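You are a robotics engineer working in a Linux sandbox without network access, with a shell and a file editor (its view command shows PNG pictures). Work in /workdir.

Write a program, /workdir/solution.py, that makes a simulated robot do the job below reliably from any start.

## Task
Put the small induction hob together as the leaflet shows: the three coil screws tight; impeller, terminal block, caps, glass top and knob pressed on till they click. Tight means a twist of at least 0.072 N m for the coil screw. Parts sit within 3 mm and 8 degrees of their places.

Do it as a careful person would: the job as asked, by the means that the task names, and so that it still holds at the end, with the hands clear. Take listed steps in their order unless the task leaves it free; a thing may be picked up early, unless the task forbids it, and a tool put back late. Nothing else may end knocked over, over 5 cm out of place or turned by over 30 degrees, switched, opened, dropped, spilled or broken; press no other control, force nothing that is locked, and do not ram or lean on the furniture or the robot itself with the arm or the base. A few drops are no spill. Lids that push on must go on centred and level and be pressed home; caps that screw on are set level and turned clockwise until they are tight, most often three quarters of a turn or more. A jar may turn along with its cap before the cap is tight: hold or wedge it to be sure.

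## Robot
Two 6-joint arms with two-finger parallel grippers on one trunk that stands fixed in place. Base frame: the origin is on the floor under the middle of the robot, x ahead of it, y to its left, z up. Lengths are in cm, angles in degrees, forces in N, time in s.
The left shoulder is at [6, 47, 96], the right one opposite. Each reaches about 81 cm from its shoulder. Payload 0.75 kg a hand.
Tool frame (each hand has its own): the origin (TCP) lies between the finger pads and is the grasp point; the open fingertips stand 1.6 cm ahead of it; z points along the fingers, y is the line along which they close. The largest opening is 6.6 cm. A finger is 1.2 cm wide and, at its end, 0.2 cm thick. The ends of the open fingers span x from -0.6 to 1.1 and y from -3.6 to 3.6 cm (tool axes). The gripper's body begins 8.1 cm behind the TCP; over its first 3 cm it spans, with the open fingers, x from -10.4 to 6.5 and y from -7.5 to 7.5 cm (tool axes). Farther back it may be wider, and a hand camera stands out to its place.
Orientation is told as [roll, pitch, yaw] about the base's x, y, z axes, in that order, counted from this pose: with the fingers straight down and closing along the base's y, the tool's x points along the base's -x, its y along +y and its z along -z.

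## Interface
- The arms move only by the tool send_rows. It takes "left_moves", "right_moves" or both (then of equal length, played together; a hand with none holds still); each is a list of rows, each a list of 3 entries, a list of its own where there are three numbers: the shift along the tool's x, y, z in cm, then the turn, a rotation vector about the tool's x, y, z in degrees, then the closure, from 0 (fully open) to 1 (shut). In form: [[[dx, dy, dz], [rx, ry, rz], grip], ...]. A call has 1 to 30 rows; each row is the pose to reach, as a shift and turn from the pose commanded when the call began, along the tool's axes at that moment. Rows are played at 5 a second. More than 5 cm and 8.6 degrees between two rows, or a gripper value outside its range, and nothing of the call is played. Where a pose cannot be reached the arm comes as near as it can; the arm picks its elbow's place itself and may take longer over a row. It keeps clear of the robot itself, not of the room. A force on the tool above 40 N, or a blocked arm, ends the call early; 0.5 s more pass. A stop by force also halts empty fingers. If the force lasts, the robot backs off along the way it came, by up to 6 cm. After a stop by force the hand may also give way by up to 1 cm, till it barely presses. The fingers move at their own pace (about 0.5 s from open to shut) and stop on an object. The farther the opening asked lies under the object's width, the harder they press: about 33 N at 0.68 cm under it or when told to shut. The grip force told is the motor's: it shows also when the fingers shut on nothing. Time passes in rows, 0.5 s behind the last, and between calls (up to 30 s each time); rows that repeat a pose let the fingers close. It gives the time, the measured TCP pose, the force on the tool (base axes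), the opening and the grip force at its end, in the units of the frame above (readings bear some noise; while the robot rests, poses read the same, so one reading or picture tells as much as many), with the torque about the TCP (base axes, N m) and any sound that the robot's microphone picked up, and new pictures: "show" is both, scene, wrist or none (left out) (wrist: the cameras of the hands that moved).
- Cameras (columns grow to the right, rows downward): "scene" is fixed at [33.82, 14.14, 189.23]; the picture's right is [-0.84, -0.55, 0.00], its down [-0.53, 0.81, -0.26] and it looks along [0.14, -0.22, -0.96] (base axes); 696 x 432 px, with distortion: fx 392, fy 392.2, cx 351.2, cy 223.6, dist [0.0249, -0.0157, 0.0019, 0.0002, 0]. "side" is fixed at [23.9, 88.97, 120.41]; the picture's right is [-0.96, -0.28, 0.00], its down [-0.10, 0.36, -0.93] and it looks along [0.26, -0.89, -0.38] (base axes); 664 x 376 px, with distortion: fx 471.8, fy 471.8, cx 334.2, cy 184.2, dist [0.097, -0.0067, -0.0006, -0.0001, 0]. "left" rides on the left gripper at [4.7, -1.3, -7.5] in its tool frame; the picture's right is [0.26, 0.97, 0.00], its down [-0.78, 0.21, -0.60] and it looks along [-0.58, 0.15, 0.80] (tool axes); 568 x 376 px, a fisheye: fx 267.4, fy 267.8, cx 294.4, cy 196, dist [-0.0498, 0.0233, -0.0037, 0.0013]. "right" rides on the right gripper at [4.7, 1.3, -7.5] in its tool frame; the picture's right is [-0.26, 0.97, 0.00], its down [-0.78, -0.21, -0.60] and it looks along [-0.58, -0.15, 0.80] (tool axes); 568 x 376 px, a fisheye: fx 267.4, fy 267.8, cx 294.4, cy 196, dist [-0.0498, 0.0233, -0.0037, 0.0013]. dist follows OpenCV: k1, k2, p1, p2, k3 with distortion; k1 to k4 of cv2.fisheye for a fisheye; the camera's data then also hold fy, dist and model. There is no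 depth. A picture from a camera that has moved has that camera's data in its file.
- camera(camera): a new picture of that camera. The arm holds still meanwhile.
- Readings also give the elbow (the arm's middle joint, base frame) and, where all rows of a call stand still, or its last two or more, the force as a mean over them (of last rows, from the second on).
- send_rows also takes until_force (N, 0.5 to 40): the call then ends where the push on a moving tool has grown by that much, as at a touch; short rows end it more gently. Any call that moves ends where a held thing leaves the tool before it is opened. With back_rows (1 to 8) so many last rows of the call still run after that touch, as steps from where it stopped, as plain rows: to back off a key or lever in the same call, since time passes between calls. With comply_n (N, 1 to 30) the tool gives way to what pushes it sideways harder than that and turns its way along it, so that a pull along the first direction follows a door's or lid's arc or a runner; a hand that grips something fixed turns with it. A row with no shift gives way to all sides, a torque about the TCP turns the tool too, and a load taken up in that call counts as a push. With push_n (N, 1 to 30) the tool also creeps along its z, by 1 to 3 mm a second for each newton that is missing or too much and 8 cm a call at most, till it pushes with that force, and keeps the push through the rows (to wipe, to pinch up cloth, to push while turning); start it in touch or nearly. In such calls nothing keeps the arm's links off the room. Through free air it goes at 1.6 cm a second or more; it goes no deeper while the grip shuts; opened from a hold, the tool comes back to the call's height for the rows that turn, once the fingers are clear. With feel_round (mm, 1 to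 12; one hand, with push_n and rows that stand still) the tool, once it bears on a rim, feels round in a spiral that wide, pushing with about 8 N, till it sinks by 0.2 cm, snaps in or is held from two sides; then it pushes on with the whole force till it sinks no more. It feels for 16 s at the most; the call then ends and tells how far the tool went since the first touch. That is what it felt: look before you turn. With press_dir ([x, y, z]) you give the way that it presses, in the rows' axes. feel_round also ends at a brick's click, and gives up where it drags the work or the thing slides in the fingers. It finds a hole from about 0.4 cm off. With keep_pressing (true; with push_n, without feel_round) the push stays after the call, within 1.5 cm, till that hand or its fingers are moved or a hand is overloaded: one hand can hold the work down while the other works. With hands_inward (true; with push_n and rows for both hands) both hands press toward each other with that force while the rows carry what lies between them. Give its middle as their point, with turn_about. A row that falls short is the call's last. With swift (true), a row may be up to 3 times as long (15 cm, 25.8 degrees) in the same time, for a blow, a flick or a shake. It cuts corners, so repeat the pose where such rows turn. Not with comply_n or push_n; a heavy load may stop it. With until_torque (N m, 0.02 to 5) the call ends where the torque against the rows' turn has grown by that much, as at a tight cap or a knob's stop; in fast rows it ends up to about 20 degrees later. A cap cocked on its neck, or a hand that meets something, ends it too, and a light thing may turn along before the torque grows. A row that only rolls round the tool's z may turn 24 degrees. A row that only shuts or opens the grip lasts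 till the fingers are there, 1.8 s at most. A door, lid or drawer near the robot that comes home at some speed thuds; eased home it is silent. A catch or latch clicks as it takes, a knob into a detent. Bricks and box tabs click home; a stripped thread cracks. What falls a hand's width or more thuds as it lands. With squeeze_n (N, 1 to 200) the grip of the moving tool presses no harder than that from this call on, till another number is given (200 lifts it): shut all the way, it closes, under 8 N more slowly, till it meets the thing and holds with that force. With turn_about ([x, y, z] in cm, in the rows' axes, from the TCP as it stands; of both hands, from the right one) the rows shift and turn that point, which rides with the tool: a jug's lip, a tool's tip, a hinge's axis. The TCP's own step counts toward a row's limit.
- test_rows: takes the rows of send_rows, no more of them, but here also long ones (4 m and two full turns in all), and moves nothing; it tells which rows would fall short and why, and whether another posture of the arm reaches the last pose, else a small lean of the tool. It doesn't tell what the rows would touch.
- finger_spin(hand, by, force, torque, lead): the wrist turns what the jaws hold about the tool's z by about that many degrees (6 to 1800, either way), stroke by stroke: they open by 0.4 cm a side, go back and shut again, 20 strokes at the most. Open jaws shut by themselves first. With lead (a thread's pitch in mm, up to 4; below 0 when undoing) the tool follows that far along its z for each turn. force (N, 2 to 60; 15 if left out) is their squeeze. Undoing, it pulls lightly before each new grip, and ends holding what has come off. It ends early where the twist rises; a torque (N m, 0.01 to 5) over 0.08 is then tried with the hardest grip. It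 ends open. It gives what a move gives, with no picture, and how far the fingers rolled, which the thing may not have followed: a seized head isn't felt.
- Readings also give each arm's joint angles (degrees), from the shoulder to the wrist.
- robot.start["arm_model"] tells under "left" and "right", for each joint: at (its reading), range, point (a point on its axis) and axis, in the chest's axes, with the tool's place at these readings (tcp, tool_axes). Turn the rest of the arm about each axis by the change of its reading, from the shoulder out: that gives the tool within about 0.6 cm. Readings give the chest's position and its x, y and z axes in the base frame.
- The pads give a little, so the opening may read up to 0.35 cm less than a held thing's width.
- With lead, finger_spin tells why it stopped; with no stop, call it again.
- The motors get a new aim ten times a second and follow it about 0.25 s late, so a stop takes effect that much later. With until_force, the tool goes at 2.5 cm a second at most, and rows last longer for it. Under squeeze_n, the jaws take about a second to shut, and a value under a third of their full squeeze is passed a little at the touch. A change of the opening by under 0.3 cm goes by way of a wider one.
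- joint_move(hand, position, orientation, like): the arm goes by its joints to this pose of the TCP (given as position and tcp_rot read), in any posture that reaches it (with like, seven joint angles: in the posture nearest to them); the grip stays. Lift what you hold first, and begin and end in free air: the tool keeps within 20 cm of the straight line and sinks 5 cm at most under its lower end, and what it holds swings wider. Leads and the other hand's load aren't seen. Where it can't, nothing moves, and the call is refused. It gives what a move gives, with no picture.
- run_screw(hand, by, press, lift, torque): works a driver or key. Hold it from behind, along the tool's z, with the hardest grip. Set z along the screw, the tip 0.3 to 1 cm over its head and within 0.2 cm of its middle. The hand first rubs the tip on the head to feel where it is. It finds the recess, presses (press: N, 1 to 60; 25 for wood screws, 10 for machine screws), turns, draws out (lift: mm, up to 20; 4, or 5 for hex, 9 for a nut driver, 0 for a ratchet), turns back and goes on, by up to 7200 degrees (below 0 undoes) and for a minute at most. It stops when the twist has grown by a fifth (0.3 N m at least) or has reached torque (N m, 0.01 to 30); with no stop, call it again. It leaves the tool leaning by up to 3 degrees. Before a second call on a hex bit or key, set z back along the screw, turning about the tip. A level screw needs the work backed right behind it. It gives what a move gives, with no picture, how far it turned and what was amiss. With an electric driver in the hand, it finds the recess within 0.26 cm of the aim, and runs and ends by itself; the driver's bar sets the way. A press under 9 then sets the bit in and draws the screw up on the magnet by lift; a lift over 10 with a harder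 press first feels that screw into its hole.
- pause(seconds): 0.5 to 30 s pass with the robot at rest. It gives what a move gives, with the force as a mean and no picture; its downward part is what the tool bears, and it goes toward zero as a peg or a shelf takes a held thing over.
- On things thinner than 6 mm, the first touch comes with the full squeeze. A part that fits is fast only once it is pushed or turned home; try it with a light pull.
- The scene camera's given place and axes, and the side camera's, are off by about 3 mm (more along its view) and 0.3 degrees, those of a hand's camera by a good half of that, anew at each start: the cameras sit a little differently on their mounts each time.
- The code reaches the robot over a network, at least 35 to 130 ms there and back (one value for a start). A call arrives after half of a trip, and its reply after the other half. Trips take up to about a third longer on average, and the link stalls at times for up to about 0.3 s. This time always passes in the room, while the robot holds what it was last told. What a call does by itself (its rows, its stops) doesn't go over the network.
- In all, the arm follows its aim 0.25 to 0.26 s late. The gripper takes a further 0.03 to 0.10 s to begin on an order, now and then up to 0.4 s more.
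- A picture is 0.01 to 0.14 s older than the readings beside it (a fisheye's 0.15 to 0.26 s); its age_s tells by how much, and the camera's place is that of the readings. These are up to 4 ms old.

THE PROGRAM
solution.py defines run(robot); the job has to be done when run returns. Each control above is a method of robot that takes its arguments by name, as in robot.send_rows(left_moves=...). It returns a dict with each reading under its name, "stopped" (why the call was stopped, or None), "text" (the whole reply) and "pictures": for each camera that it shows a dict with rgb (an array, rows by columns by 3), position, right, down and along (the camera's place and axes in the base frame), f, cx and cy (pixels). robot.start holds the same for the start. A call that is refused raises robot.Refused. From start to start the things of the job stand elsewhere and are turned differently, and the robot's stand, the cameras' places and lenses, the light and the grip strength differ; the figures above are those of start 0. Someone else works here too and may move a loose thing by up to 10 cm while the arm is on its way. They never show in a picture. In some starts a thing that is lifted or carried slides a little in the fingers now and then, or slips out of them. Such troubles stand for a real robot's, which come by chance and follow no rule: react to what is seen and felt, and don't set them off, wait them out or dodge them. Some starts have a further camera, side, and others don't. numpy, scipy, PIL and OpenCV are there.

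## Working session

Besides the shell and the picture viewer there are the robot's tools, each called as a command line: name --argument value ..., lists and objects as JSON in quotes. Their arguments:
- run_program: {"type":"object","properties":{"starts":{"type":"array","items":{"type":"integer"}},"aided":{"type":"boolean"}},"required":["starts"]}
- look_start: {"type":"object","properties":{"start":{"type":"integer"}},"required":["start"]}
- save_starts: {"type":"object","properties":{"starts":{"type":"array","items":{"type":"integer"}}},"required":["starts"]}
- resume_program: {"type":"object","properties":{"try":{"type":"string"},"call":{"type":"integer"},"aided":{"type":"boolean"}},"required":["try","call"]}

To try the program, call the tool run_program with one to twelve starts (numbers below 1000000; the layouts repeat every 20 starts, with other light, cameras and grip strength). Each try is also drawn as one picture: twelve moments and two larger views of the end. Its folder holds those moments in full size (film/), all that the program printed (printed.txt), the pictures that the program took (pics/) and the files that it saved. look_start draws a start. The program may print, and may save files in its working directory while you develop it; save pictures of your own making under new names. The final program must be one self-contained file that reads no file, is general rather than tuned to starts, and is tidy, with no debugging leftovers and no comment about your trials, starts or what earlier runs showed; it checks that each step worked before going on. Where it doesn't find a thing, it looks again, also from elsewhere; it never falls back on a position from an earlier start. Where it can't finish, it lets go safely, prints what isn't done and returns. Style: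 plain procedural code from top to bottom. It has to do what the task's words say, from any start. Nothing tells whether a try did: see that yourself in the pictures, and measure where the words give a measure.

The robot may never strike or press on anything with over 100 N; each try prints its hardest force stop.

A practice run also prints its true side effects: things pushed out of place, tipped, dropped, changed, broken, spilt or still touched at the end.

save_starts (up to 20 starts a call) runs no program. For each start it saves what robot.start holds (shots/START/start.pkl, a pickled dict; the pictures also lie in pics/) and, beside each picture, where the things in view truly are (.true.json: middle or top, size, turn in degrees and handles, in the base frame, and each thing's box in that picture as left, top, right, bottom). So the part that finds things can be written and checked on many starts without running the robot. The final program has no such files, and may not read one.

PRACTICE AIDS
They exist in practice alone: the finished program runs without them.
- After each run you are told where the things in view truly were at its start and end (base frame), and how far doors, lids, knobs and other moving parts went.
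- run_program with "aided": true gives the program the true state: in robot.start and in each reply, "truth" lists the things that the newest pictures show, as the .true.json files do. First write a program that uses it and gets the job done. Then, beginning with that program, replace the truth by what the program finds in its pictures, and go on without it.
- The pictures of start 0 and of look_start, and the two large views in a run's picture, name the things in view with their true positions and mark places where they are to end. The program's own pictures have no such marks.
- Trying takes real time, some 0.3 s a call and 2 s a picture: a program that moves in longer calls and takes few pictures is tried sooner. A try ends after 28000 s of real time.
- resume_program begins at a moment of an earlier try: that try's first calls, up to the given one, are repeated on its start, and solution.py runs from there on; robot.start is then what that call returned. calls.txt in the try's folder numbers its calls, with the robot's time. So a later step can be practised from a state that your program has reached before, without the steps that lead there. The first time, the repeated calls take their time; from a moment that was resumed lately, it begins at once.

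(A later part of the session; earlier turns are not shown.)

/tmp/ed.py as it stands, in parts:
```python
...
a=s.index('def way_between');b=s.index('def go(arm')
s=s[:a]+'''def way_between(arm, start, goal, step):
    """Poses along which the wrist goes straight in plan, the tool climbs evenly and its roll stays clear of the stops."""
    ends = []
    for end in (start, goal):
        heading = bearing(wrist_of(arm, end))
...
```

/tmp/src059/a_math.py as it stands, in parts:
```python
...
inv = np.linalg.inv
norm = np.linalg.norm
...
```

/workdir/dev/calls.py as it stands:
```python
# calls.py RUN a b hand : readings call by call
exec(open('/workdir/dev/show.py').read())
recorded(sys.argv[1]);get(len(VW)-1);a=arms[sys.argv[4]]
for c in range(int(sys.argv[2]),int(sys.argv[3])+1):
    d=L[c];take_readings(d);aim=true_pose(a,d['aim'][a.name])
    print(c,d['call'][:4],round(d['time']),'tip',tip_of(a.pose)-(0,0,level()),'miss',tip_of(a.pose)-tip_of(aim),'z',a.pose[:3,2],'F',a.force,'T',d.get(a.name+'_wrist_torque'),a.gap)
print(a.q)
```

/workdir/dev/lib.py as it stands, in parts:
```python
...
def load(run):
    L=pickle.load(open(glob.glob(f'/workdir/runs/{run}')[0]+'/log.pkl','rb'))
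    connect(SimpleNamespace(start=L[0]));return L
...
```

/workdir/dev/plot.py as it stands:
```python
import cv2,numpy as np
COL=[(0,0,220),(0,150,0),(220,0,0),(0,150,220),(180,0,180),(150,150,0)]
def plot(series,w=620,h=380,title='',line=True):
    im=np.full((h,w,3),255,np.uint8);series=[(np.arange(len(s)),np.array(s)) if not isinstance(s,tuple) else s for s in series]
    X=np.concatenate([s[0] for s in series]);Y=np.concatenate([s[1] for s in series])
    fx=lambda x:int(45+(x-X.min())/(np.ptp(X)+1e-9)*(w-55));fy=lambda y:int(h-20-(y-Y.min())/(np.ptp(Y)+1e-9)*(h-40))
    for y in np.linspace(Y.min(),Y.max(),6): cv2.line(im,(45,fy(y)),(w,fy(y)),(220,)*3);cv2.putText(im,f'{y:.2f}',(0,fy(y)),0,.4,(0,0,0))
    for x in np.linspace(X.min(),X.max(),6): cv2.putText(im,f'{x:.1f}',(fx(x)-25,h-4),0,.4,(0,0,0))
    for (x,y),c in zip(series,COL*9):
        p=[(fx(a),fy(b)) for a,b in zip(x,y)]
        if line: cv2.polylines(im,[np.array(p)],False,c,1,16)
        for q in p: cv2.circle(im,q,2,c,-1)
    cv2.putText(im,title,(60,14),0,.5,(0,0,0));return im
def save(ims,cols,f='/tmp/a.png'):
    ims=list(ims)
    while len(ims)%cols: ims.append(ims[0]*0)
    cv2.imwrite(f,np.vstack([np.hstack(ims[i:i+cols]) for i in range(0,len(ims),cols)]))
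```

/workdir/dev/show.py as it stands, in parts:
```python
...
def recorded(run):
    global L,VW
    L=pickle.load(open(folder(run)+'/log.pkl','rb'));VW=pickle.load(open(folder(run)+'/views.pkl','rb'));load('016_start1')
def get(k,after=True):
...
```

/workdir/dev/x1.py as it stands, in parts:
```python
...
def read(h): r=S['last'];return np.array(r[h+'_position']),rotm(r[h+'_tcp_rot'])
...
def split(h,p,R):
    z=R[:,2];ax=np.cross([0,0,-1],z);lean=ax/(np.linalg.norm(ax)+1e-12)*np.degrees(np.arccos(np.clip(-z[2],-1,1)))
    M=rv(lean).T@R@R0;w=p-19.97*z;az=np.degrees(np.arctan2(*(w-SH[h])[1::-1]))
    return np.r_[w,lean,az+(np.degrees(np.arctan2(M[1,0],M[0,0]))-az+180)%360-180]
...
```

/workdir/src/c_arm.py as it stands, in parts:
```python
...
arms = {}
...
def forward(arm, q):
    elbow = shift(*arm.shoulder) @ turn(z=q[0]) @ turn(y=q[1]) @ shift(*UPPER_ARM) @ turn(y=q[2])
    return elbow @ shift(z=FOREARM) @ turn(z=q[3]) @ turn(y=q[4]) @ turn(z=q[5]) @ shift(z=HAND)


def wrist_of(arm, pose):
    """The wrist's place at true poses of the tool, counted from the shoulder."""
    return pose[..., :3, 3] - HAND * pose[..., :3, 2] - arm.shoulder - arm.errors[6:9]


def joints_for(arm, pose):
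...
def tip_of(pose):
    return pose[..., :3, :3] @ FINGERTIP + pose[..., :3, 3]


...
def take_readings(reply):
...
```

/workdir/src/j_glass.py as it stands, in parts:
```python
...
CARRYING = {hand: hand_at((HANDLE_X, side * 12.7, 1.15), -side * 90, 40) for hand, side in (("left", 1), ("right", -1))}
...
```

```bash
cd /workdir && cat > /tmp/j.py <<'E'
exec(open('/workdir/dev/show.py').read())
recorded(sys.argv[1]);get(len(VW)-1)
for c in list(range(int(sys.argv[2]),int(sys.argv[3])+1)):
    d=L[c];take_readings(d);a=arms[sys.argv[4]]
    print(c,'q',a.q,'cmd-q',(joints_for(a,d['cmd'][a.name])-a.q) if d['cmd'][a.name] is not None else None,'reach',round(norm(wrist_of(a,a.pose)),2),np.array(d[a.name+'_joint angles']),d[a.name+'_elbow'])
print(L[c]['text'][-600:])
E
python /tmp/j.py 066:50 1724 1729 right;python /tmp/j.py 066:50 1805 1808 right | head -4; python /tmp/j.py 066:50 1882 1891 right | head -10; python dev/calls.py 066:50 1726 1729 left
```

```text
1724 q [64.79 64.55 44.42 -9.8  33.89 12.12] cmd-q [ 0.19 -3.57  0.86 -0.12 -1.19  0.02] reach 58.08 [64.8 64.5  0.  44.5 -9.7 33.9 12. ] [18.61, -20.19, 103.48]
1725 q [64.79 63.6  44.5  -9.58 34.84 11.61] cmd-q [ 0.2  -3.7   0.98 -0.16 -1.25  0.32] reach 58.07 [64.8 63.6  0.  44.4 -9.5 34.9 11.5] [18.6, -20.3, 104.0]
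1726 q [64.79 62.73 44.46 -9.38 35.63 11.21] cmd-q [ 0.19 -3.84  1.06 -0.18 -1.08  0.5 ] reach 58.08 [64.8 62.7  0.  44.4 -9.4 35.8 11.2] [18.49, -20.4, 104.4]
1727 q [64.97 62.58 42.67 -9.23 37.69 11.28] cmd-q [ 0.02 -4.65  1.65 -0.14 -2.12  0.2 ] reach 58.34 [65.  62.6  0.  42.6 -9.3 37.7 11.3] [18.39, -20.42, 104.49]
1728 q [64.78 62.17 42.24 -9.17 38.33 10.93] cmd-q [ 0.21 -5.11  1.86 -0.04 -1.67  0.34] reach 58.4 [64.8 62.1  0.  42.2 -9.2 38.4 10.9] [18.51, -20.49, 104.7]
1729 q [64.73 62.14 42.2  -8.83 38.96 10.51] cmd-q [ 0.25 -5.9   1.57 -0.19 -1.15  0.53] reach 58.41 [64.7 62.1  0.  42.3 -8.9 39.  10.5] [18.49, -20.51, 104.8]
 67.6, 32.3, 88.6, -134.7]
left_elbow: [32.2, 48.21, 111.71]
right_position: [37.77, 15.79, 81.46]
right_tcp_rot: [-2.8, -37.3, 60.2]
right_ft_force: [11.6, 26.3, -10.6]
right_wrist_torque: [0.05, -0.19, -0.01]
right_finger_gap: 4.99
right_gripper_force: 26.1
right_joint angles: [64.7, 62.1, 0.0, 42.3, -8.9, 39.0, 10.5]
right_elbow: [18.49, -20.51, 104.8]
left joints allow a turn about the tool's z of: [40.0, -310.0]
right joints allow a turn about the tool's z of: [160.0, -180.0]
chest position: [-0.0, -0.01, 96.01]
chest axes: [[1.0, 0.0, -0.0001], [0.0, 1.0, -0.0001], [0.0001, 0.0001, 1.0]]
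1805 q [64.71 64.4  40.57 -9.31 37.12 10.37] cmd-q [ 0.24 -4.01  1.37 -0.56 -1.43  0.64] reach 58.63 [64.7 64.5  0.  40.4 -9.3 37.3 10.3] [18.62, -20.2, 103.51]
1806 q [64.8  64.4  38.94 -8.91 38.53 10.05] cmd-q [ 0.14 -4.92  1.75 -0.77 -1.82  0.71] reach 58.84 [64.8 64.4  0.  38.9 -8.9 38.7  9.9] [18.6, -20.22, 103.58]
1807 q [64.62 64.31 38.86 -8.97 39.19  9.6 ] cmd-q [ 0.33 -5.72  1.61 -0.54 -1.39  0.96] reach 58.85 [64.6 64.3  0.  38.9 -9.  39.2  9.6] [18.71, -20.2, 103.6]
1808 q [64.62 64.12 39.28 -8.9  39.27  9.79] cmd-q [ 0.32 -6.33  0.87 -0.43 -0.35  0.54] reach 58.8 [64.6 64.2  0.  39.  -8.8 39.5  9.6] [18.7, -20.29, 103.7]
1882 q [ 65.06  65.82  41.65 -10.71  34.15  11.99] cmd-q [ 0.11 -3.09 -0.23 -0.06 -0.47 -0.07] reach 58.48 [ 65.1  65.8   0.   41.6 -10.6  34.3  11.9] [18.6, -20.0, 102.9]
1883 q [64.86 64.62 42.2  -9.91 34.6  11.03] cmd-q [ 0.32 -2.93 -0.63 -0.68 -0.04  0.67] reach 58.41 [64.9 64.6  0.  42.2 -9.9 34.7 11. ] [18.61, -20.2, 103.49]
1884 q [64.9  63.49 42.67 -9.93 35.17 11.09] cmd-q [ 0.28 -2.81 -1.06 -0.48  0.36  0.37] reach 58.34 [64.9 63.5  0.  42.6 -9.8 35.3 10.9] [18.52, -20.3, 103.99]
1885 q [65.12 62.61 42.49 -9.86 36.47 11.48] cmd-q [ 0.05 -2.87 -1.93 -0.34  0.06 -0.27] reach 58.36 [65.1 62.6  0.  42.6 -9.8 36.5 11.4] [18.4, -20.41, 104.5]
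1886 q [64.78 61.43 42.62 -9.75 37.29 10.72] cmd-q [ 0.4  -2.57 -2.26 -0.26  0.3   0.25] reach 58.35 [64.8 61.4  0.  42.5 -9.8 37.4 10.7] [18.4, -20.59, 105.08]
1887 q [64.86 60.86 41.62 -9.85 38.9  10.85] cmd-q [ 0.32 -2.81 -1.6   0.03 -0.17 -0.12] reach 58.49 [64.8 60.8  0.  41.6 -9.7 39.  10.6] [18.41, -20.7, 105.41]
1888 q [64.85 60.31 40.81 -9.38 40.32 10.33] cmd-q [ 0.33 -3.   -1.27 -0.25 -0.38  0.15] reach 58.6 [64.9 60.3  0.  40.8 -9.4 40.3 10.3] [18.29, -20.7, 105.69]
1889 q [64.85 60.35 38.78 -8.98 42.27  9.68] cmd-q [ 0.32 -3.7   0.14 -0.45 -1.06  0.54] reach 58.86 [64.9 60.3  0.  38.8 -9.  42.4  9.6] [18.29, -20.7, 105.69]
1890 q [64.91 59.46 38.78 -8.89 43.16  9.56] cmd-q [ 0.26 -3.4  -0.63 -0.36 -0.6   0.42] reach 58.86 [64.9 59.5  0.  38.6 -8.9 43.3  9.6] [18.21, -20.81, 106.11]
1891 q [65.05 58.69 38.46 -9.03 44.19  9.81] cmd-q [ 0.13 -3.2  -1.13 -0.04 -0.25 -0.08] reach 58.9 [65.1 58.7  0.  38.4 -9.1 44.3  9.8] [18.1, -20.98, 106.52]
1726 send 2592 tip [51.64 38.25  3.89] miss [-0.22  0.09 -0.  ] z [-0.35 -0.54 -0.77] F [10.  -0.3 -6.6] T [-0.15, -0.07, 0.08] 4.99
1727 send 2593 tip [51.64 38.44  4.89] miss [-0.22  0.27 -0.01] z [-0.35 -0.54 -0.77] F [ 2.3  1.7 -6.1] T [-0.14, -0.16, 0.01] 4.99
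1728 send 2594 tip [51.9  38.43  5.79] miss [ 0.04  0.27 -0.1 ] z [-0.35 -0.54 -0.77] F [ 2.   0.4 -7.6] T [0.1, -0.28, 0.04] 4.99
1729 send 2595 tip [51.88 38.23  6.72] miss [ 0.02  0.07 -0.18] z [-0.35 -0.53 -0.77] F [ 2.8  1.1 -8.4] T [0.24, -0.26, 0.1] 4.99
[  2.61  47.91  67.62 -32.4   88.57 134.68]
```

```bash
cd /workdir && ls runs | tail -32 | tr '\n' ' '; cat > /tmp/j2.py <<'E'
exec(open('/workdir/dev/show.py').read())
recorded(sys.argv[1]);get(len(VW)-1) if VW else 0
for c in list(range(int(sys.argv[2]),min(int(sys.argv[3])+1,len(L)))):
    d=L[c];take_readings(d);a=arms[sys.argv[4]];P=forward(a,a.q)
    J=np.array([np.r_[(forward(a,a.q+s*.01)-P)[:3,3]/np.radians(.01), Rotation.from_matrix((forward(a,a.q+s*.01)@inv(P))[:3,:3]).as_rotvec()/np.radians(.01)] for s in np.eye(6)])
    tau=J@np.r_[a.force,100*np.array(d[a.name+'_wrist_torque'])]
    k=[1,2,4]
    print(c,round(d['time']),'q',a.q[k],'cmd-q',(joints_for(a,d['cmd'][a.name])-a.q)[k] if d['cmd'][a.name] is not None else None,'tau',tau[k].round(),'r',round(norm(wrist_of(a,a.pose)),1),'z',round(tip_of(a.pose)[2]-75.2,1),'F',a.force,a.gap)
E
python /tmp/j2.py 066:50 1719 1731 right;python /tmp/j2.py 066:50 1803 1808 right; python /tmp/j2.py 066:50 1882 1891 right; python /tmp/j2.py 059:43 1643 1650 right; grep -h "lift\|SETB" runs/06[0-4]_*/notes.txt | cut -c1-110 | head -30
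```

```text
059_start44 059_start45 059_start46 060_start43 061_start43 062_start43 063_start43 064_start43 065_start47 065_start48 065_start49 065_start50 065_start51 065_start52 065_start53 065_start54 065_start55 065_start56 065_start57 065_start58 066_start47 066_start48 066_start49 066_start50 066_start51 066_start52 066_start53 066_start54 066_start55 066_start56 066_start57 066_start58 1719 2583 q [61.7  44.19 36.94] cmd-q [-0.82  0.84 -0.98] tau [-118.  -60.   -4.] r 58.1 z 4.9 F [ 0.02 -0.16  1.92] 6.36
1720 2585 q [57.5  56.49 27.98] cmd-q [-2.51  0.35 -0.54] tau [  37. -208. -150.] r 55.9 z 3.1 F [ 4.7 12.3 -3.5] 6.36
1721 2587 q [64.86 44.96 31.32] cmd-q [-0.7  -0.06 -0.34] tau [ -0. 163. 126.] r 58.0 z 1.5 F [ -4.9 -10.2   2.7] 6.36
1722 2588 q [65.18 44.58 32.37] cmd-q [-0.85  0.57 -0.9 ] tau [ 83. 217. 149.] r 58.1 z 1.1 F [ -4.8 -10.6   1.7] 6.36
1723 2590 q [65.26 44.52 32.56] cmd-q [-0.93  0.63 -1.09] tau [-96.  28.  70.] r 58.1 z 1.0 F [-2.43 -4.1   3.03] 4.99
1724 2591 q [64.55 44.42 33.89] cmd-q [-3.57  0.86 -1.19] tau [359. 151.  -6.] r 58.1 z 1.7 F [ 0.3  3.1 -6.3] 4.99
1725 2592 q [63.6  44.5  34.84] cmd-q [-3.7   0.98 -1.25] tau [424. 206.  23.] r 58.1 z 2.6 F [ 0.6  1.8 -6.9] 4.99
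1726 2592 q [62.73 44.46 35.63] cmd-q [-3.84  1.06 -1.08] tau [273.  21. -90.] r 58.1 z 3.5 F [ 2.4  8.  -6.2] 4.99
1727 2593 q [62.58 42.67 37.69] cmd-q [-4.65  1.65 -2.12] tau [544. 333. 101.] r 58.3 z 4.5 F [-1.  -0.8 -7.5] 4.99
1728 2594 q [62.17 42.24 38.33] cmd-q [-5.11  1.86 -1.67] tau [ 431.   71. -103.] r 58.4 z 5.2 F [ 4.3 10.9 -8.8] 4.99
1729 2595 q [62.14 42.2  38.96] cmd-q [-5.9   1.57 -1.15] tau [ 315. -247. -348.] r 58.4 z 5.1 F [ 11.6  26.3 -10.6] 4.99
1730 2596 q [62.03 43.4  37.13] cmd-q [-1.92  0.23 -1.42] tau [268.  86.  -1.] r 58.2 z 4.8 F [ 2.2  5.3 -4.5] 4.99
1731 2596 q [62.08 43.95 36.65] cmd-q [-1.86  1.07 -1.31] tau [ 78. -57. -78.] r 58.2 z 4.4 F [ 2.5  6.2 -2.6] 4.99
1803 2720 q [66.06 41.18 34.69] cmd-q [-3.62  0.59 -0.86] tau [400. 212.  35.] r 58.5 z 2.0 F [-0.2  0.6 -6.2] 4.99
1804 2721 q [65.45 40.55 36.24] cmd-q [-4.06  1.38 -1.51] tau [417. 237.  48.] r 58.6 z 2.8 F [-0.9 -0.3 -6.2] 4.99
1805 2722 q [64.4  40.57 37.12] cmd-q [-4.01  1.37 -1.43] tau [299. 114. -21.] r 58.6 z 3.9 F [ 1.3  3.  -5.4] 4.99
1806 2723 q [64.4  38.94 38.53] cmd-q [-4.92  1.75 -1.82] tau [565. 303.  58.] r 58.8 z 4.8 F [-0.6  1.8 -8.5] 4.99
1807 2723 q [64.31 38.86 39.19] cmd-q [-5.72  1.61 -1.39] tau [ 429.  -61. -223.] r 58.9 z 4.8 F [  9.5  20.6 -10.7] 4.99
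1808 2725 q [64.12 39.28 39.27] cmd-q [-6.33  0.87 -0.35] tau [206. 205. 101.] r 58.8 z 4.7 F [-3.1 -6.5 -1.9] 4.99
1882 2850 q [65.82 41.65 34.15] cmd-q [-3.09 -0.23 -0.47] tau [ 238.  -77. -148.] r 58.5 z 2.1 F [ 6.1 13.7 -7.1] 4.99
1883 2851 q [64.62 42.2  34.6 ] cmd-q [-2.93 -0.63 -0.04] tau [386.  62. -87.] r 58.4 z 3.0 F [ 4.8  9.2 -8.3] 4.99
1884 2852 q [63.49 42.67 35.17] cmd-q [-2.81 -1.06  0.36] tau [ 300.  -40. -142.] r 58.3 z 4.0 F [ 6.  13.1 -7.6] 4.99
1885 2853 q [62.61 42.49 36.47] cmd-q [-2.87 -1.93  0.06] tau [447. 185.  10.] r 58.4 z 4.9 F [ 2.2  4.8 -7.4] 4.99
1886 2854 q [61.43 42.62 37.29] cmd-q [-2.57 -2.26  0.3 ] tau [464. 184.  -1.] r 58.3 z 6.1 F [ 3.   4.9 -7.8] 4.99
1887 2854 q [60.86 41.62 38.9 ] cmd-q [-2.81 -1.6  -0.17] tau [545. 328.  97.] r 58.5 z 7.2 F [-0.5 -0.6 -7.7] 4.99
1888 2855 q [60.31 40.81 40.32] cmd-q [-3.   -1.27 -0.38] tau [449. 245.  50.] r 58.6 z 8.1 F [ 0.8  0.4 -6.8] 4.99
1889 2856 q [60.35 38.78 42.27] cmd-q [-3.7   0.14 -1.06] tau [504. 304.  86.] r 58.9 z 9.1 F [-0.1 -0.9 -7.2] 4.99
1890 2857 q [59.46 38.78 43.16] cmd-q [-3.4  -0.63 -0.6 ] tau [415. 196.  11.] r 58.9 z 10.1 F [ 1.3  2.5 -6.6] 4.99
1891 2858 q [58.69 38.46 44.19] cmd-q [-3.2  -1.13 -0.25] tau [414. 211.  23.] r 58.9 z 11.0 F [-0.3  2.2 -6.4] 4.99
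1643 2421 q [58.78 53.05 30.28] cmd-q [-3.    1.12 -1.  ] tau [  18. -189. -137.] r 56.6 z 3.1 F [ 5.7 10.4 -2.9] 6.33
1644 2423 q [66.84 40.95 34.17] cmd-q [-1.33  0.37 -0.73] tau [-21. 206. 186.] r 58.6 z 1.0 F [ -8.  -13.4   4.3] 6.33
1645 2425 q [67.35 39.9  35.02] cmd-q [-1.84  1.42 -1.58] tau [-19. 116. 125.] r 58.7 z 1.0 F [-3.95 -7.04  2.86] 4.97
1646 2426 q [66.47 39.59 39.08] cmd-q [-11.05  -3.09   6.35] tau [137.  34.  -9.] r 58.8 z 1.3 F [ 1.3  3.7 -2.6] 4.98
1647 2427 q [66.61 39.4  39.23] cmd-q None tau [270. 131.  27.] r 58.8 z 1.3 F [-0.1  2.5 -4.2] 4.98
1648 2428 q [66.58 39.5  39.16] cmd-q None tau [ 98.  11. -25.] r 58.8 z 1.3 F [ 1.3   3.07 -2.21] 4.98
1649 2429 q [66.5  39.74 39.01] cmd-q None tau [ 75.  17. -15.] r 58.7 z 1.2 F [ 0.82  1.41 -1.58] 4.97
1650 2430 q [66.51 39.74 39.  ] cmd-q None tau [ 73.  11. -17.] r 58.7 z 1.2 F [ 0.7  2.  -1.6] 4.97
```

```bash
cd /workdir && cat > /tmp/j3.py <<'E'
exec(open('/workdir/dev/lib.py').read())
import glob,re
for f in sorted(glob.glob('runs/0[56][69]_*/state_before.pkl')):
    n,a,b=pickle.load(open(f,'rb'));r=a['right']
    lifts=[l for l in open(os.path.dirname(f)+'/notes.txt') if ' lift ' in l]
    ms=[[np.array(x.split(),float) for x in re.findall(r'\[([^\]]*)\]',l)] for l in lifts]
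    g=b['glass'].pose@CARRYING['right']
    print(f[5:16],'fix',r.lead_fix[:,[1,2,4]].ravel().round(1),'err',r.errors[[1,2]].round(1),'reach',round(norm(wrist_of(r,g)),1),'zmiss',np.array([m[1][2] for m in ms])[:10].round(1),'Fz',np.round(np.mean([m[3][2] for m in ms]),1) if ms else '')
E
python /tmp/j3.py
```

```text
Traceback (most recent call last):
  File "/tmp/j3.py", line 5, in <module>
    lifts=[l for l in open(os.path.dirname(f)+'/notes.txt') if ' lift ' in l]
                           ^^
NameError: name 'os' is not defined. Did you forget to import 'os'?
```

```bash
cd /workdir && sed -i 's/import glob,re/import glob,re,os/' /tmp/j3.py && python /tmp/j3.py; for r in 060 061 062 063 064; do echo $r; head -c 1500 runs/${r}_start43/printed.txt; done
```

```text
059_start37 fix [-0.  -0.  -0.  -0.1 -0.2 -0.1] err [-0. -0.] reach 57.3 zmiss [] Fz 
059_start38 fix [-0.   0.3 -0.2 -0.2  0.1 -0. ] err [-0.   0.3] reach 56.8 zmiss [] Fz 
059_start39 fix [-0.1  0.2  0.  -0.3 -0.5 -0.1] err [-0.4  0.4] reach 56.9 zmiss [] Fz 
059_start40 fix [-0.2  0.1 -0.1 -0.3  0.  -0.1] err [ 0.1 -0.6] reach 57.0 zmiss [] Fz 
059_start41 fix [ 0.5 -0.1 -0.3  0.2 -0.5 -0.1] err [ 0.2 -0.1] reach 56.2 zmiss [] Fz 
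059_start42 fix [ 0.1 -0.1 -0.   0.1 -0.3 -0. ] err [-0.   0.2] reach 58.0 zmiss [] Fz 
059_start43 fix [-0.4  0.8 -0.6 -0.5  0.8 -0.4] err [ 0.3 -0.1] reach 57.5 zmiss [] Fz 
059_start44 fix [ 0.1  0.2 -0.1  0.  -0.2  0.1] err [ 0.  -0.4] reach 56.7 zmiss [] Fz 
066_start47 fix [ 0.   0.3 -0.  -0.1 -0.   0. ] err [ 0.2 -0.3] reach 57.3 zmiss [-0.  -0.2 -0.2 -0.1 -0.1 -0.  -0.  -0.  -0.1 -0.1] Fz -6.9
066_start48 fix [-0.3  0.3 -0.1 -0.3  0.2 -0.2] err [-0.1  0.4] reach 56.4 zmiss [0.1 0.  0.  0.1 0.1 0.1 0.1 0.1 0.1 0.2] Fz -7.3
066_start50 fix [-0.2  0.9 -0.5 -0.4  0.5 -0.5] err [-0.1 -0.1] reach 58.6 zmiss [-0.4 -0.4 -0.5 -0.5 -0.8 -1.9 -0.4 -0.5 -0.4 -0.6] Fz -7.4
066_start52 fix [-0.2  0.4 -0.3 -0.3 -0.1 -0.2] err [ 0.1 -0.4] reach 57.5 zmiss [-0.2 -0.2 -0.2 -0.1 -0.1 -0.1 -0.1 -0.  -0.  -0. ] Fz -7.0
066_start53 fix [ 0.2 -0.4  0.3  0.2 -0.9  0.2] err [-0.1  0.4] reach 57.0 zmiss [-0.2 -0.2 -0.2 -0.2 -0.1 -0.2 -0.2 -0.2 -0.2 -0.2] Fz -7.4
066_start54 fix [ 0.2 -0.1  0.2  0.3 -0.7  0.1] err [ 0.1 -0.3] reach 57.8 zmiss [-0.2 -0.2 -0.3 -0.3 -0.1 -0.2 -0.1 -0.1 -0.1 -0.1] Fz -7.2
066_start55 fix [ 0.6 -1.1  0.6  0.6 -1.5  0.4] err [0.  0.5] reach 56.9 zmiss [-0.1 -0.  -0.1 -0.2 -0.1  0.   0.1  0.   0.1 -0. ] Fz -7.3
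066_start56 fix [-0.1 -0.  -0.1 -0.3 -0.4 -0.1] err [-0.3 -0.4] reach 56.9 zmiss [-0.1 -0.2 -0.2 -0.1 -0.  -0.  -0.  -0.   0.  -0.1] Fz -7.2
066_start57 fix [ 0.1 -0.2  0.2  0.1 -0.7 -0. ] err [-0.1 -0.1] reach 57.4 zmiss [-0.2 -0.2 -0.2 -0.4 -0.4 -0.3 -0.2 -0.2 -0.2 -0.3] Fz -7.6
066_start58 fix [ 0.1  0.  -0.  -0.1 -0.3  0. ] err [-0.1  0.2] reach 57.3 zmiss [-0.1 -0.1 -0.1 -0.1 -0.1 -0.1 -0.1 -0.  -0.  -0. ] Fz -7.3
060
5 down t 13.4 tip [40.08 16.   75.98] miss [-0.35  0.23  0.09] F [ -5.2 -10.5   2.6] gap 0.0 17.9
[61.95 67.5  39.5  -2.22 35.48  8.44]
8 up t 16.8 tip [39.94 16.17 86.22] miss [-0.14  0.17  0.24] F [ 0.3  1.3 -4.2] gap 0.0 18.2
[62.15 59.33 35.98 -1.9  46.96  8.14]
9 down t 20.1 tip [36.99 17.47 77.35] miss [-0.18  0.21  0.02] F [-3.  -9.   1.7] gap 0.0 18.0
[ 66.45  63.42  47.01 -14.7   29.28  17.38]
12 up t 23.5 tip [36.96 17.59 87.59] miss [-0.03  0.12  0.24] F [-0.2  0.9 -3.6] gap 0.0 18.2
[ 66.51  54.99  43.68 -10.99  40.54  12.62]
061
0  t 2424.6 tip [53.   38.4  76.41] miss [0.04 0.05 0.04] F [0.48 0.86 3.18] gap 4.98 23.3
0  t 2424.6 tip [39.93 16.67 76.17] miss [ 0.09  0.08 -0.23] F [-3.81 -6.95  2.85] gap 4.97 22.9
1 1 t 2425.4 tip [53.17 38.72 77.55] miss [0.17 0.32 0.14] F [ 8.5  2.  -6.1] gap 4.98 23.5
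    [ 0.48 -0.19  0.09 -0.25 -0.18  0.2 ] [0.02, -0.1, -0.03]
1 1 t 2425.4 tip [40.3  16.91 77.31] miss [0.37 0.23 0.14] F [-2.2 -2.5 -5.9] gap 4.98 23.3
    [-0.23  1.27 -2.83  0.45  1.48 -1.12] [-0.04, -0.07, 0.11]
2 2 t 2426.2 tip [53.09 38.52 78.4 ] miss [ 0.09  0.12 -0.01] F [ 9.8  0.3 -8.9] gap 4.98 22.9
    [ 0.23 -0.01  0.07 -0.22 -0.19  0.05] [0.17, -0.42, 0.09]
2 2 t 2426.2 tip [40.16 16.73 78.13] miss [ 0.23  0.06 -0.04] F [ 6.6 13.9 -6.2] gap 4.98 23.0
    [-0.22  0.57 -1.04  0.48  0.37 -0.94] [0.16, -0.06, 0.09]
3 3 t 2427.3 tip [52.98 38.57 79.45] miss [-0.02  0.17  0.03] F [ 6.5  0.8 -7.9] gap 4.98 23.2
    [ 0.29 -0.16  0.32 -0.2  -0.13  0.1 ] [0.1, -0.46, 0.21]
3 3 t 2427.3 tip [40.07 16.75 79.  ] miss [ 0.14  0.08 -0.17] F [ 5.  11.6 -6.3] gap 4.98 23.2
    [-0.14  0.59 -0.81  0.4   0.11 -0.7 ] [0.3, -0.07, 0.11]
4 4 t 2428.1 tip [53.06 38.61 80.59] miss [0.06 0.21 0.18] F [ 1.6  0.2 -6.9] gap 4.98 23.1
    [ 0.3  -0.23  0.1  -0.12  0.01 -0.11] [-0.09, -0.06, 0.08]
4 4 t 2428.1 tip [40.14 16.79 80.  ] miss [ 0.21  0.12 -0.17] F [ 1.1  1.8 -7.1] gap 4.98 22.7
    [-0.19  0.84 -1.31  0.5   0.36 -0.88] [0.16, -0.2, 0.03]
5 5 t 2428.9 tip [53.07 38.61 81.66] miss [0.07 0.21 0.25] F [ 0.3062
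0  t 2424.6 tip [53.   38.4  76.41] miss [0.04 0.05 0.04] F [0.48 0.86 3.18] gap 4.98 23.3
0  t 2424.6 tip [39.93 16.67 76.17] miss [ 0.09  0.08 -0.23] F [-3.81 -6.95  2.85] gap 4.97 22.9
1 (1, 2, 3) t 2425.8 tip [53.   38.59 79.37] miss [ 0.    0.19 -0.05] F [ 6.9  0.5 -8.3] gap 4.98 23.5
    [ 0.31 -0.03  0.24 -0.19 -0.15  0.14] [0.08, -0.47, 0.22]
1 (1, 2, 3) t 2425.8 tip [40.08 16.78 79.06] miss [ 0.15  0.11 -0.11] F [ 5.9 13.3 -5.6] gap 4.98 23.3
    [-0.13  0.73 -1.26  0.43  0.52 -0.72] [0.25, -0.01, 0.12]
2 (4, 5, 6) t 2427.0 tip [53.08 38.65 82.53] miss [0.07 0.25 0.12] F [-0.1 -0.2 -7.8] gap 4.98 22.9
    [ 0.31 -0.34  0.32 -0.02 -0.32  0.02] [0.16, -0.32, 0.06]
2 (4, 5, 6) t 2427.0 tip [40.18 16.83 81.96] miss [ 0.25  0.16 -0.22] F [ 4.6  9.8 -7.4] gap 4.97 23.0
    [-0.2   0.89 -1.23  0.45  0.03 -0.89] [0.01, -0.09, 0.0]
3 (7,) t 2427.9 tip [53.08 38.66 83.52] miss [0.08 0.26 0.11] F [ 3.3  0.2 -7. ] gap 4.98 23.2
    [ 0.33 -0.37  0.38 -0.03 -0.39  0.07] [0.21, -0.33, 0.14]
3 (7,) t 2427.9 tip [40.22 16.8  82.91] miss [ 0.3   0.13 -0.27] F [ 3.7  8.7 -7.9] gap 4.97 23.2
    [-0.23  0.9  -1.15  0.36 -0.05 -0.89] [0.02, 0.01, 0.02]
4 (8,) t 2428.8 tip [53.17 38.61 84.73] miss [0.17 0.21 0.31] F [-0.1  1.3 -7.3] gap 4.98 23.1
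    [ 0.27 -0.25 -0.24 -0.07  0.12 -0.17] [0.26, -0.21, 0.03]
4 (8,) t 2428.8 tip [40.25 16.78 84.12] miss [ 0.32  0.1  -0.05] F [ 1.   3.1 -7. ] gap 4.97 23.7
    [-0.23  0.73 -1.2   0.22  0.18 -0.67] [-0.05, -0.03, 0.04]
5 (9,) t 2429.7 tip [5063
0  t 2424.6 tip [53.   38.4  76.41] miss [0.04 0.05 0.04] F [0.48 0.86 3.18] gap 4.98 23.3
0  t 2424.6 tip [39.93 16.67 76.17] miss [ 0.09  0.08 -0.23] F [-3.81 -6.95  2.85] gap 4.97 22.9
stopped in row 7 (right hand): the force on the tool passed its limit at 40 N (the readings are from after the stop); the commanded pose is now the measured one
[52.67 37.37 80.69] [-3.4 -0.6 -0.3] 4.99
[39.52 15.98 76.72] [ 0.1  1.8 -2.2] 4.99
064
0  t 2424.6 tip [53.   38.4  76.41] miss [0.04 0.05 0.04] F [0.48 0.86 3.18] gap 4.98 23.3
0  t 2424.6 tip [39.93 16.67 76.17] miss [ 0.09  0.08 -0.23] F [-3.81 -6.95  2.85] gap 4.97 22.9
1 5 t 2426.2 tip [52.79 37.69 80.52] miss [-0.19 -0.68 -0.23] F [-0.7 -3.3 -9.4] gap 4.99 23.5
    [-0.67  0.41 -0.05 -0.38  0.12 -0.22] [  4.08  47.87  63.93 -35.6   90.39 132.42]
1 5 t 2426.2 tip [39.7  16.17 77.23] miss [-0.19 -0.47 -4.28] F [ 15.6  30.9 -16.9] gap 4.99 23.3
    [-0.08  4.84 -2.67  0.25  0.75  0.08] [61.69 58.08 40.35 -1.26 38.73  7.26]
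5 stopped in row 2 (right hand): the force on the tool passed its limit at 40 N (the readings are from after the stop); the commanded pose is now the measured one
[52.74 37.38 80.55] [-1.6 -0.9 -1.6] 4.98
[39.59 15.96 76.88] [-2.7 -4.1 -2.4] 4.98
```

```bash
cd /workdir && for f in runs/059_*/notes.txt runs/066_*/notes.txt; do echo -n "${f:5:11} "; grep -A1 "rolled True True" $f | grep -v "^--" | awk '/rolled/{printf "%s ", $7; next} /driver/{sub(/.*driver [0-9.]* /,""); sub(/\] .*/,"]"); printf "%s | ", $0}'; echo; done; grep -B22 "does not come straight" runs/066_start58/notes.txt | cut -c1-120;  grep -B6 "landed" runs/066_start54/notes.txt | cut -c1-140; grep -B3 "landed" runs/066_start56/notes.txt | cut -c1-140; grep -A14 "landed" runs/066_start54/notes.txt | grep "fan"| cut -c1-140
```

```text
059_start37 -109.06 [-0.47 -0.09 7.36] | -113.64 [-0.49 -0.14 7.67] | -72.86 [-0.33 -0.04 7.48] | 
059_start38 -99.44 [-0.35 0.01 6.87] | -130.48 [-0.09 -0.06 6.84] | -103.07 [-0.45 -0.09 7.08] | 
059_start39 -100.22 [-0.26 0. 7.51] | -115.01 [-0.23 -0.05 7.59] | -99.31 [-0.46 0.05 7.62] | 
059_start40 -103.45 [ 0.16 -0.35 6.53] | -48.83 [-0.41 -0.36 7.71] | -102.2 [0.09 0.18 6.22] | 
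059_start41 -100.52 [-0.67 -0.15 6.84] | -40.46 [-0.35 -0.18 7.23] | -102.5 [-0.47 0.01 6.8 ] | 
059_start42 -102.41 [-0.3 -0.19 6.5 ] | -123.74 [-0.19 -0.12 7.05] | -101.41 [-0.11 -0. 7.23] | 
059_start43 -113.59 [-0.19 -0.12 7.43] | -131.07 [-0.27 -0.14 7.44] | -85.89 [-0.18 -0.15 7.71] | 
059_start44 -69.47 [-0.21 -0.38 6.54] | -126.07 [-0.41 -0.05 7.25] | -101.86 [-0.13 -0.03 7.61] | 
059_start45 -98.13 [-0.22 -0.08 7.56] | -37.88 [-0.13 -0.01 7.22] | 
059_start46 
066_start47 -85.7 [-0.4 0.01 7.51] | -117.01 [-0.43 -0.11 7.71] | -101.67 [-0.39 -0.18 7.8 ] | 
066_start48 -99.38 [-0.5 -0.05 7.5 ] | -39.89 [-0.34 -0.09 7.84] | -104.65 [-0.51 -0.12 7.81] | 
066_start49 -107.02 [ 0.01 -0.4 6.52] | -125.92 [-0.46 -0.11 7.71] | -113.15 [-0.6 -0.07 7.18] | 
066_start50 -83.64 [-0.63 -0.08 7.43] | -27.82 [-0. 0. 7.46] | -119.3 [-0.4 -0.1 7.38] | 
066_start51 -87.07 [-0.77 -0.18 7.41] | -84.61 [-0.44 0.03 7.38] | 
066_start52 -100.25 [ 0.02 -0.11 6.9 ] | -132.74 [-0.36 -0.1 7.6 ] | -100.82 [-0.33 -0.05 7.04] | 
066_start53 -101.08 [-0.21 -0.06 7.25] | -134.35 [-0.27 -0.35 7.53] | -99.71 [-0.41 -0.03 7.21] | 
066_start54 -90.64 [-0.46 -0.21 7.54] | -66.9 [-0.46 -0.09 7.58] | -96.82 [-0.68 -0.14 7.66] | 
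066_start55 -106.93 [-0.48 -0.17 7.57] | -53.83 [-0.34 -0.14 7.66] | -83.7 [-0.31 -0.39 7.61] | 
066_start56 -87.48 [-3.26 -0.16 7.5 ] | -32.76 [-0.47 -0.18 7.43] | -90.88 [-0.59 -0.13 7.73] | 
066_start57 -99.26 [-0.26 -0.06 7.45] | -39.8 [-0.33 -0.02 6.91] | -96.77 [-0.43 -0.12 7.35] | 
066_start58 -101.14 [-0.3 -0.13 7.24] | -125.91 [-0.45 -0.02 7.33] | -119.42 [-0.11 0.08 6.45] | 
1927 c1315 v147 driver 0.64 [4.48 0.06 6.66] [ 0.63 -0.07 0.58] 3.34
1931 c1319 v147 lowered 0.24 [-0.05 -0.05 0.69] [-5.5 1.2 8.3]
1936 c1321 v147 swing [-0.43 0. -0.5 ] [-3.5 1.2 0.3]
1937 c1322 v147 swing [-0.04 0.09 -0.5 ] [-4.3 1.5 0.7]
1938 c1323 v147 swing [ 0.07 0.02 -0.43] [-4.1 2.1 -0.2]
1942 c1327 v148 driver 0.67 [4.31 0.06 6.54] [ 0.71 -0.1 0.3 ] 3.34
1946 c1330 v148 lowered 0.02 [-0.24 -0. 0.87] [-5. 1. 6.6]
1950 c1332 v148 swing [-0.44 0. -0.51] [-4.2 2. 0. ]
1951 c1333 v148 swing [-0.07 0. -0.51] [-4.1 1.9 0.4]
1952 c1334 v148 swing [ 0.06 0.02 -0.46] [-4.6 0. 0.3]
1956 c1338 v149 driver 0.64 [3.78 0.01 6.62] [ 0.7 -0.12 0.11] 3.34
1960 c1341 v149 lowered 0.95 [-0.16 0.02 1.14] [-7.5 1.2 10.1]
1965 c1343 v149 swing [-0.48 0.01 -0.5 ] [-5.1 1.7 -0.2]
1966 c1344 v149 swing [-0.02 -0.01 -0.51] [-4.8 1.2 0.5]
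1967 c1345 v149 swing [ 0.03 -0.01 -0.51] [-4. 0.9 -0.1]
1971 c1349 v150 driver 0.66 [ 3.69 -0. 6.58] [ 0.72 -0.13 0.03] 3.34
1975 c1352 v150 lowered 1.65 [-0.07 0. 1.19] [-6.3 2. 11.1]
1980 c1354 v150 swing [ 0.02 -0.99 0.19] [-3.3 -1.8 10.8]
1980 c1355 v150 swing [-0. 0.21 0.33] [ 3.6 -3.5 8.6]
1981 c1356 v150 swing [0.06 0.32 0.28] [-4.3 0.5 15.3]
1986 c1360 v151 driver 0.64 [ 0.09 -0.11 7.33] [ 0.33 -0.12 0.13] 3.34
2005 c1369 v152 lying 0.82 [ 0.51 -1.13 0.07 0.69 0.25 -1.98]
2005 c1369 v152 SETBACK the screwdriver does not come straight 
353 c199 v38 slide [ 57.89 0.62 -90.8 ] [ 58.04 0.91 -89.99] [-0.06 0.14 0.08 0.35 0.17 -0.07] [-0.02 -3.43 -6.17 -3.03] 0.0
354 c200 v38 slide [ 56.63 -0.81 -90.47] [ 56.84 -0.44 -89.99] [ 0.09 0.26 0.08 0.33 0.31 -0.08] [-0.83 -3.18 -5.33 -2.67] 0.0
356 c201 v38 slide [ 55.67 -2.13 -91.37] [ 55.64 -1.79 -89.99] [-0.38 0.09 0.09 0.31 0.11 -0.09] [-0.67 -2.9 -5.14 -2.35] 0.0
360 c206 v38 ---- fan frame right 25 7.16
371 c209 v39 refit fan frame 0.82 [ 0.13 0.02 0.01 0. -0. 0.08]
378 c217 v39 at grasp [ 0.32 -0.01 0.48] [-11.2 0.2 1.7]
378 c217 v39 SETBACK the fingers landed on the fan frame 
104 c56 v24 find screw [0.59 0.57 0.57 0.21] [ 40.7 -25.42 75.35] [ 40.69 -21.41 75.35] [ 40.69 -17.31 75.35] [ 73.18 -24.26 75.35]
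104 c56 v24 STATE t1 06:43:13 cpu 49
143 c59 v25 confirm glass top 0.52 [ 0.19 -1.06 0. 0.01 -0.01 -0.88]
148 c62 v25 SETBACK the fingers landed on the glass top 
378 c217 v39 SETBACK the fingers landed on the fan frame 
433 c252 v51 find fan frame [0.88 0.88] [ 70.93 -41.57 75.3 ] [ 70.93 -41.57 75.3 ]
```

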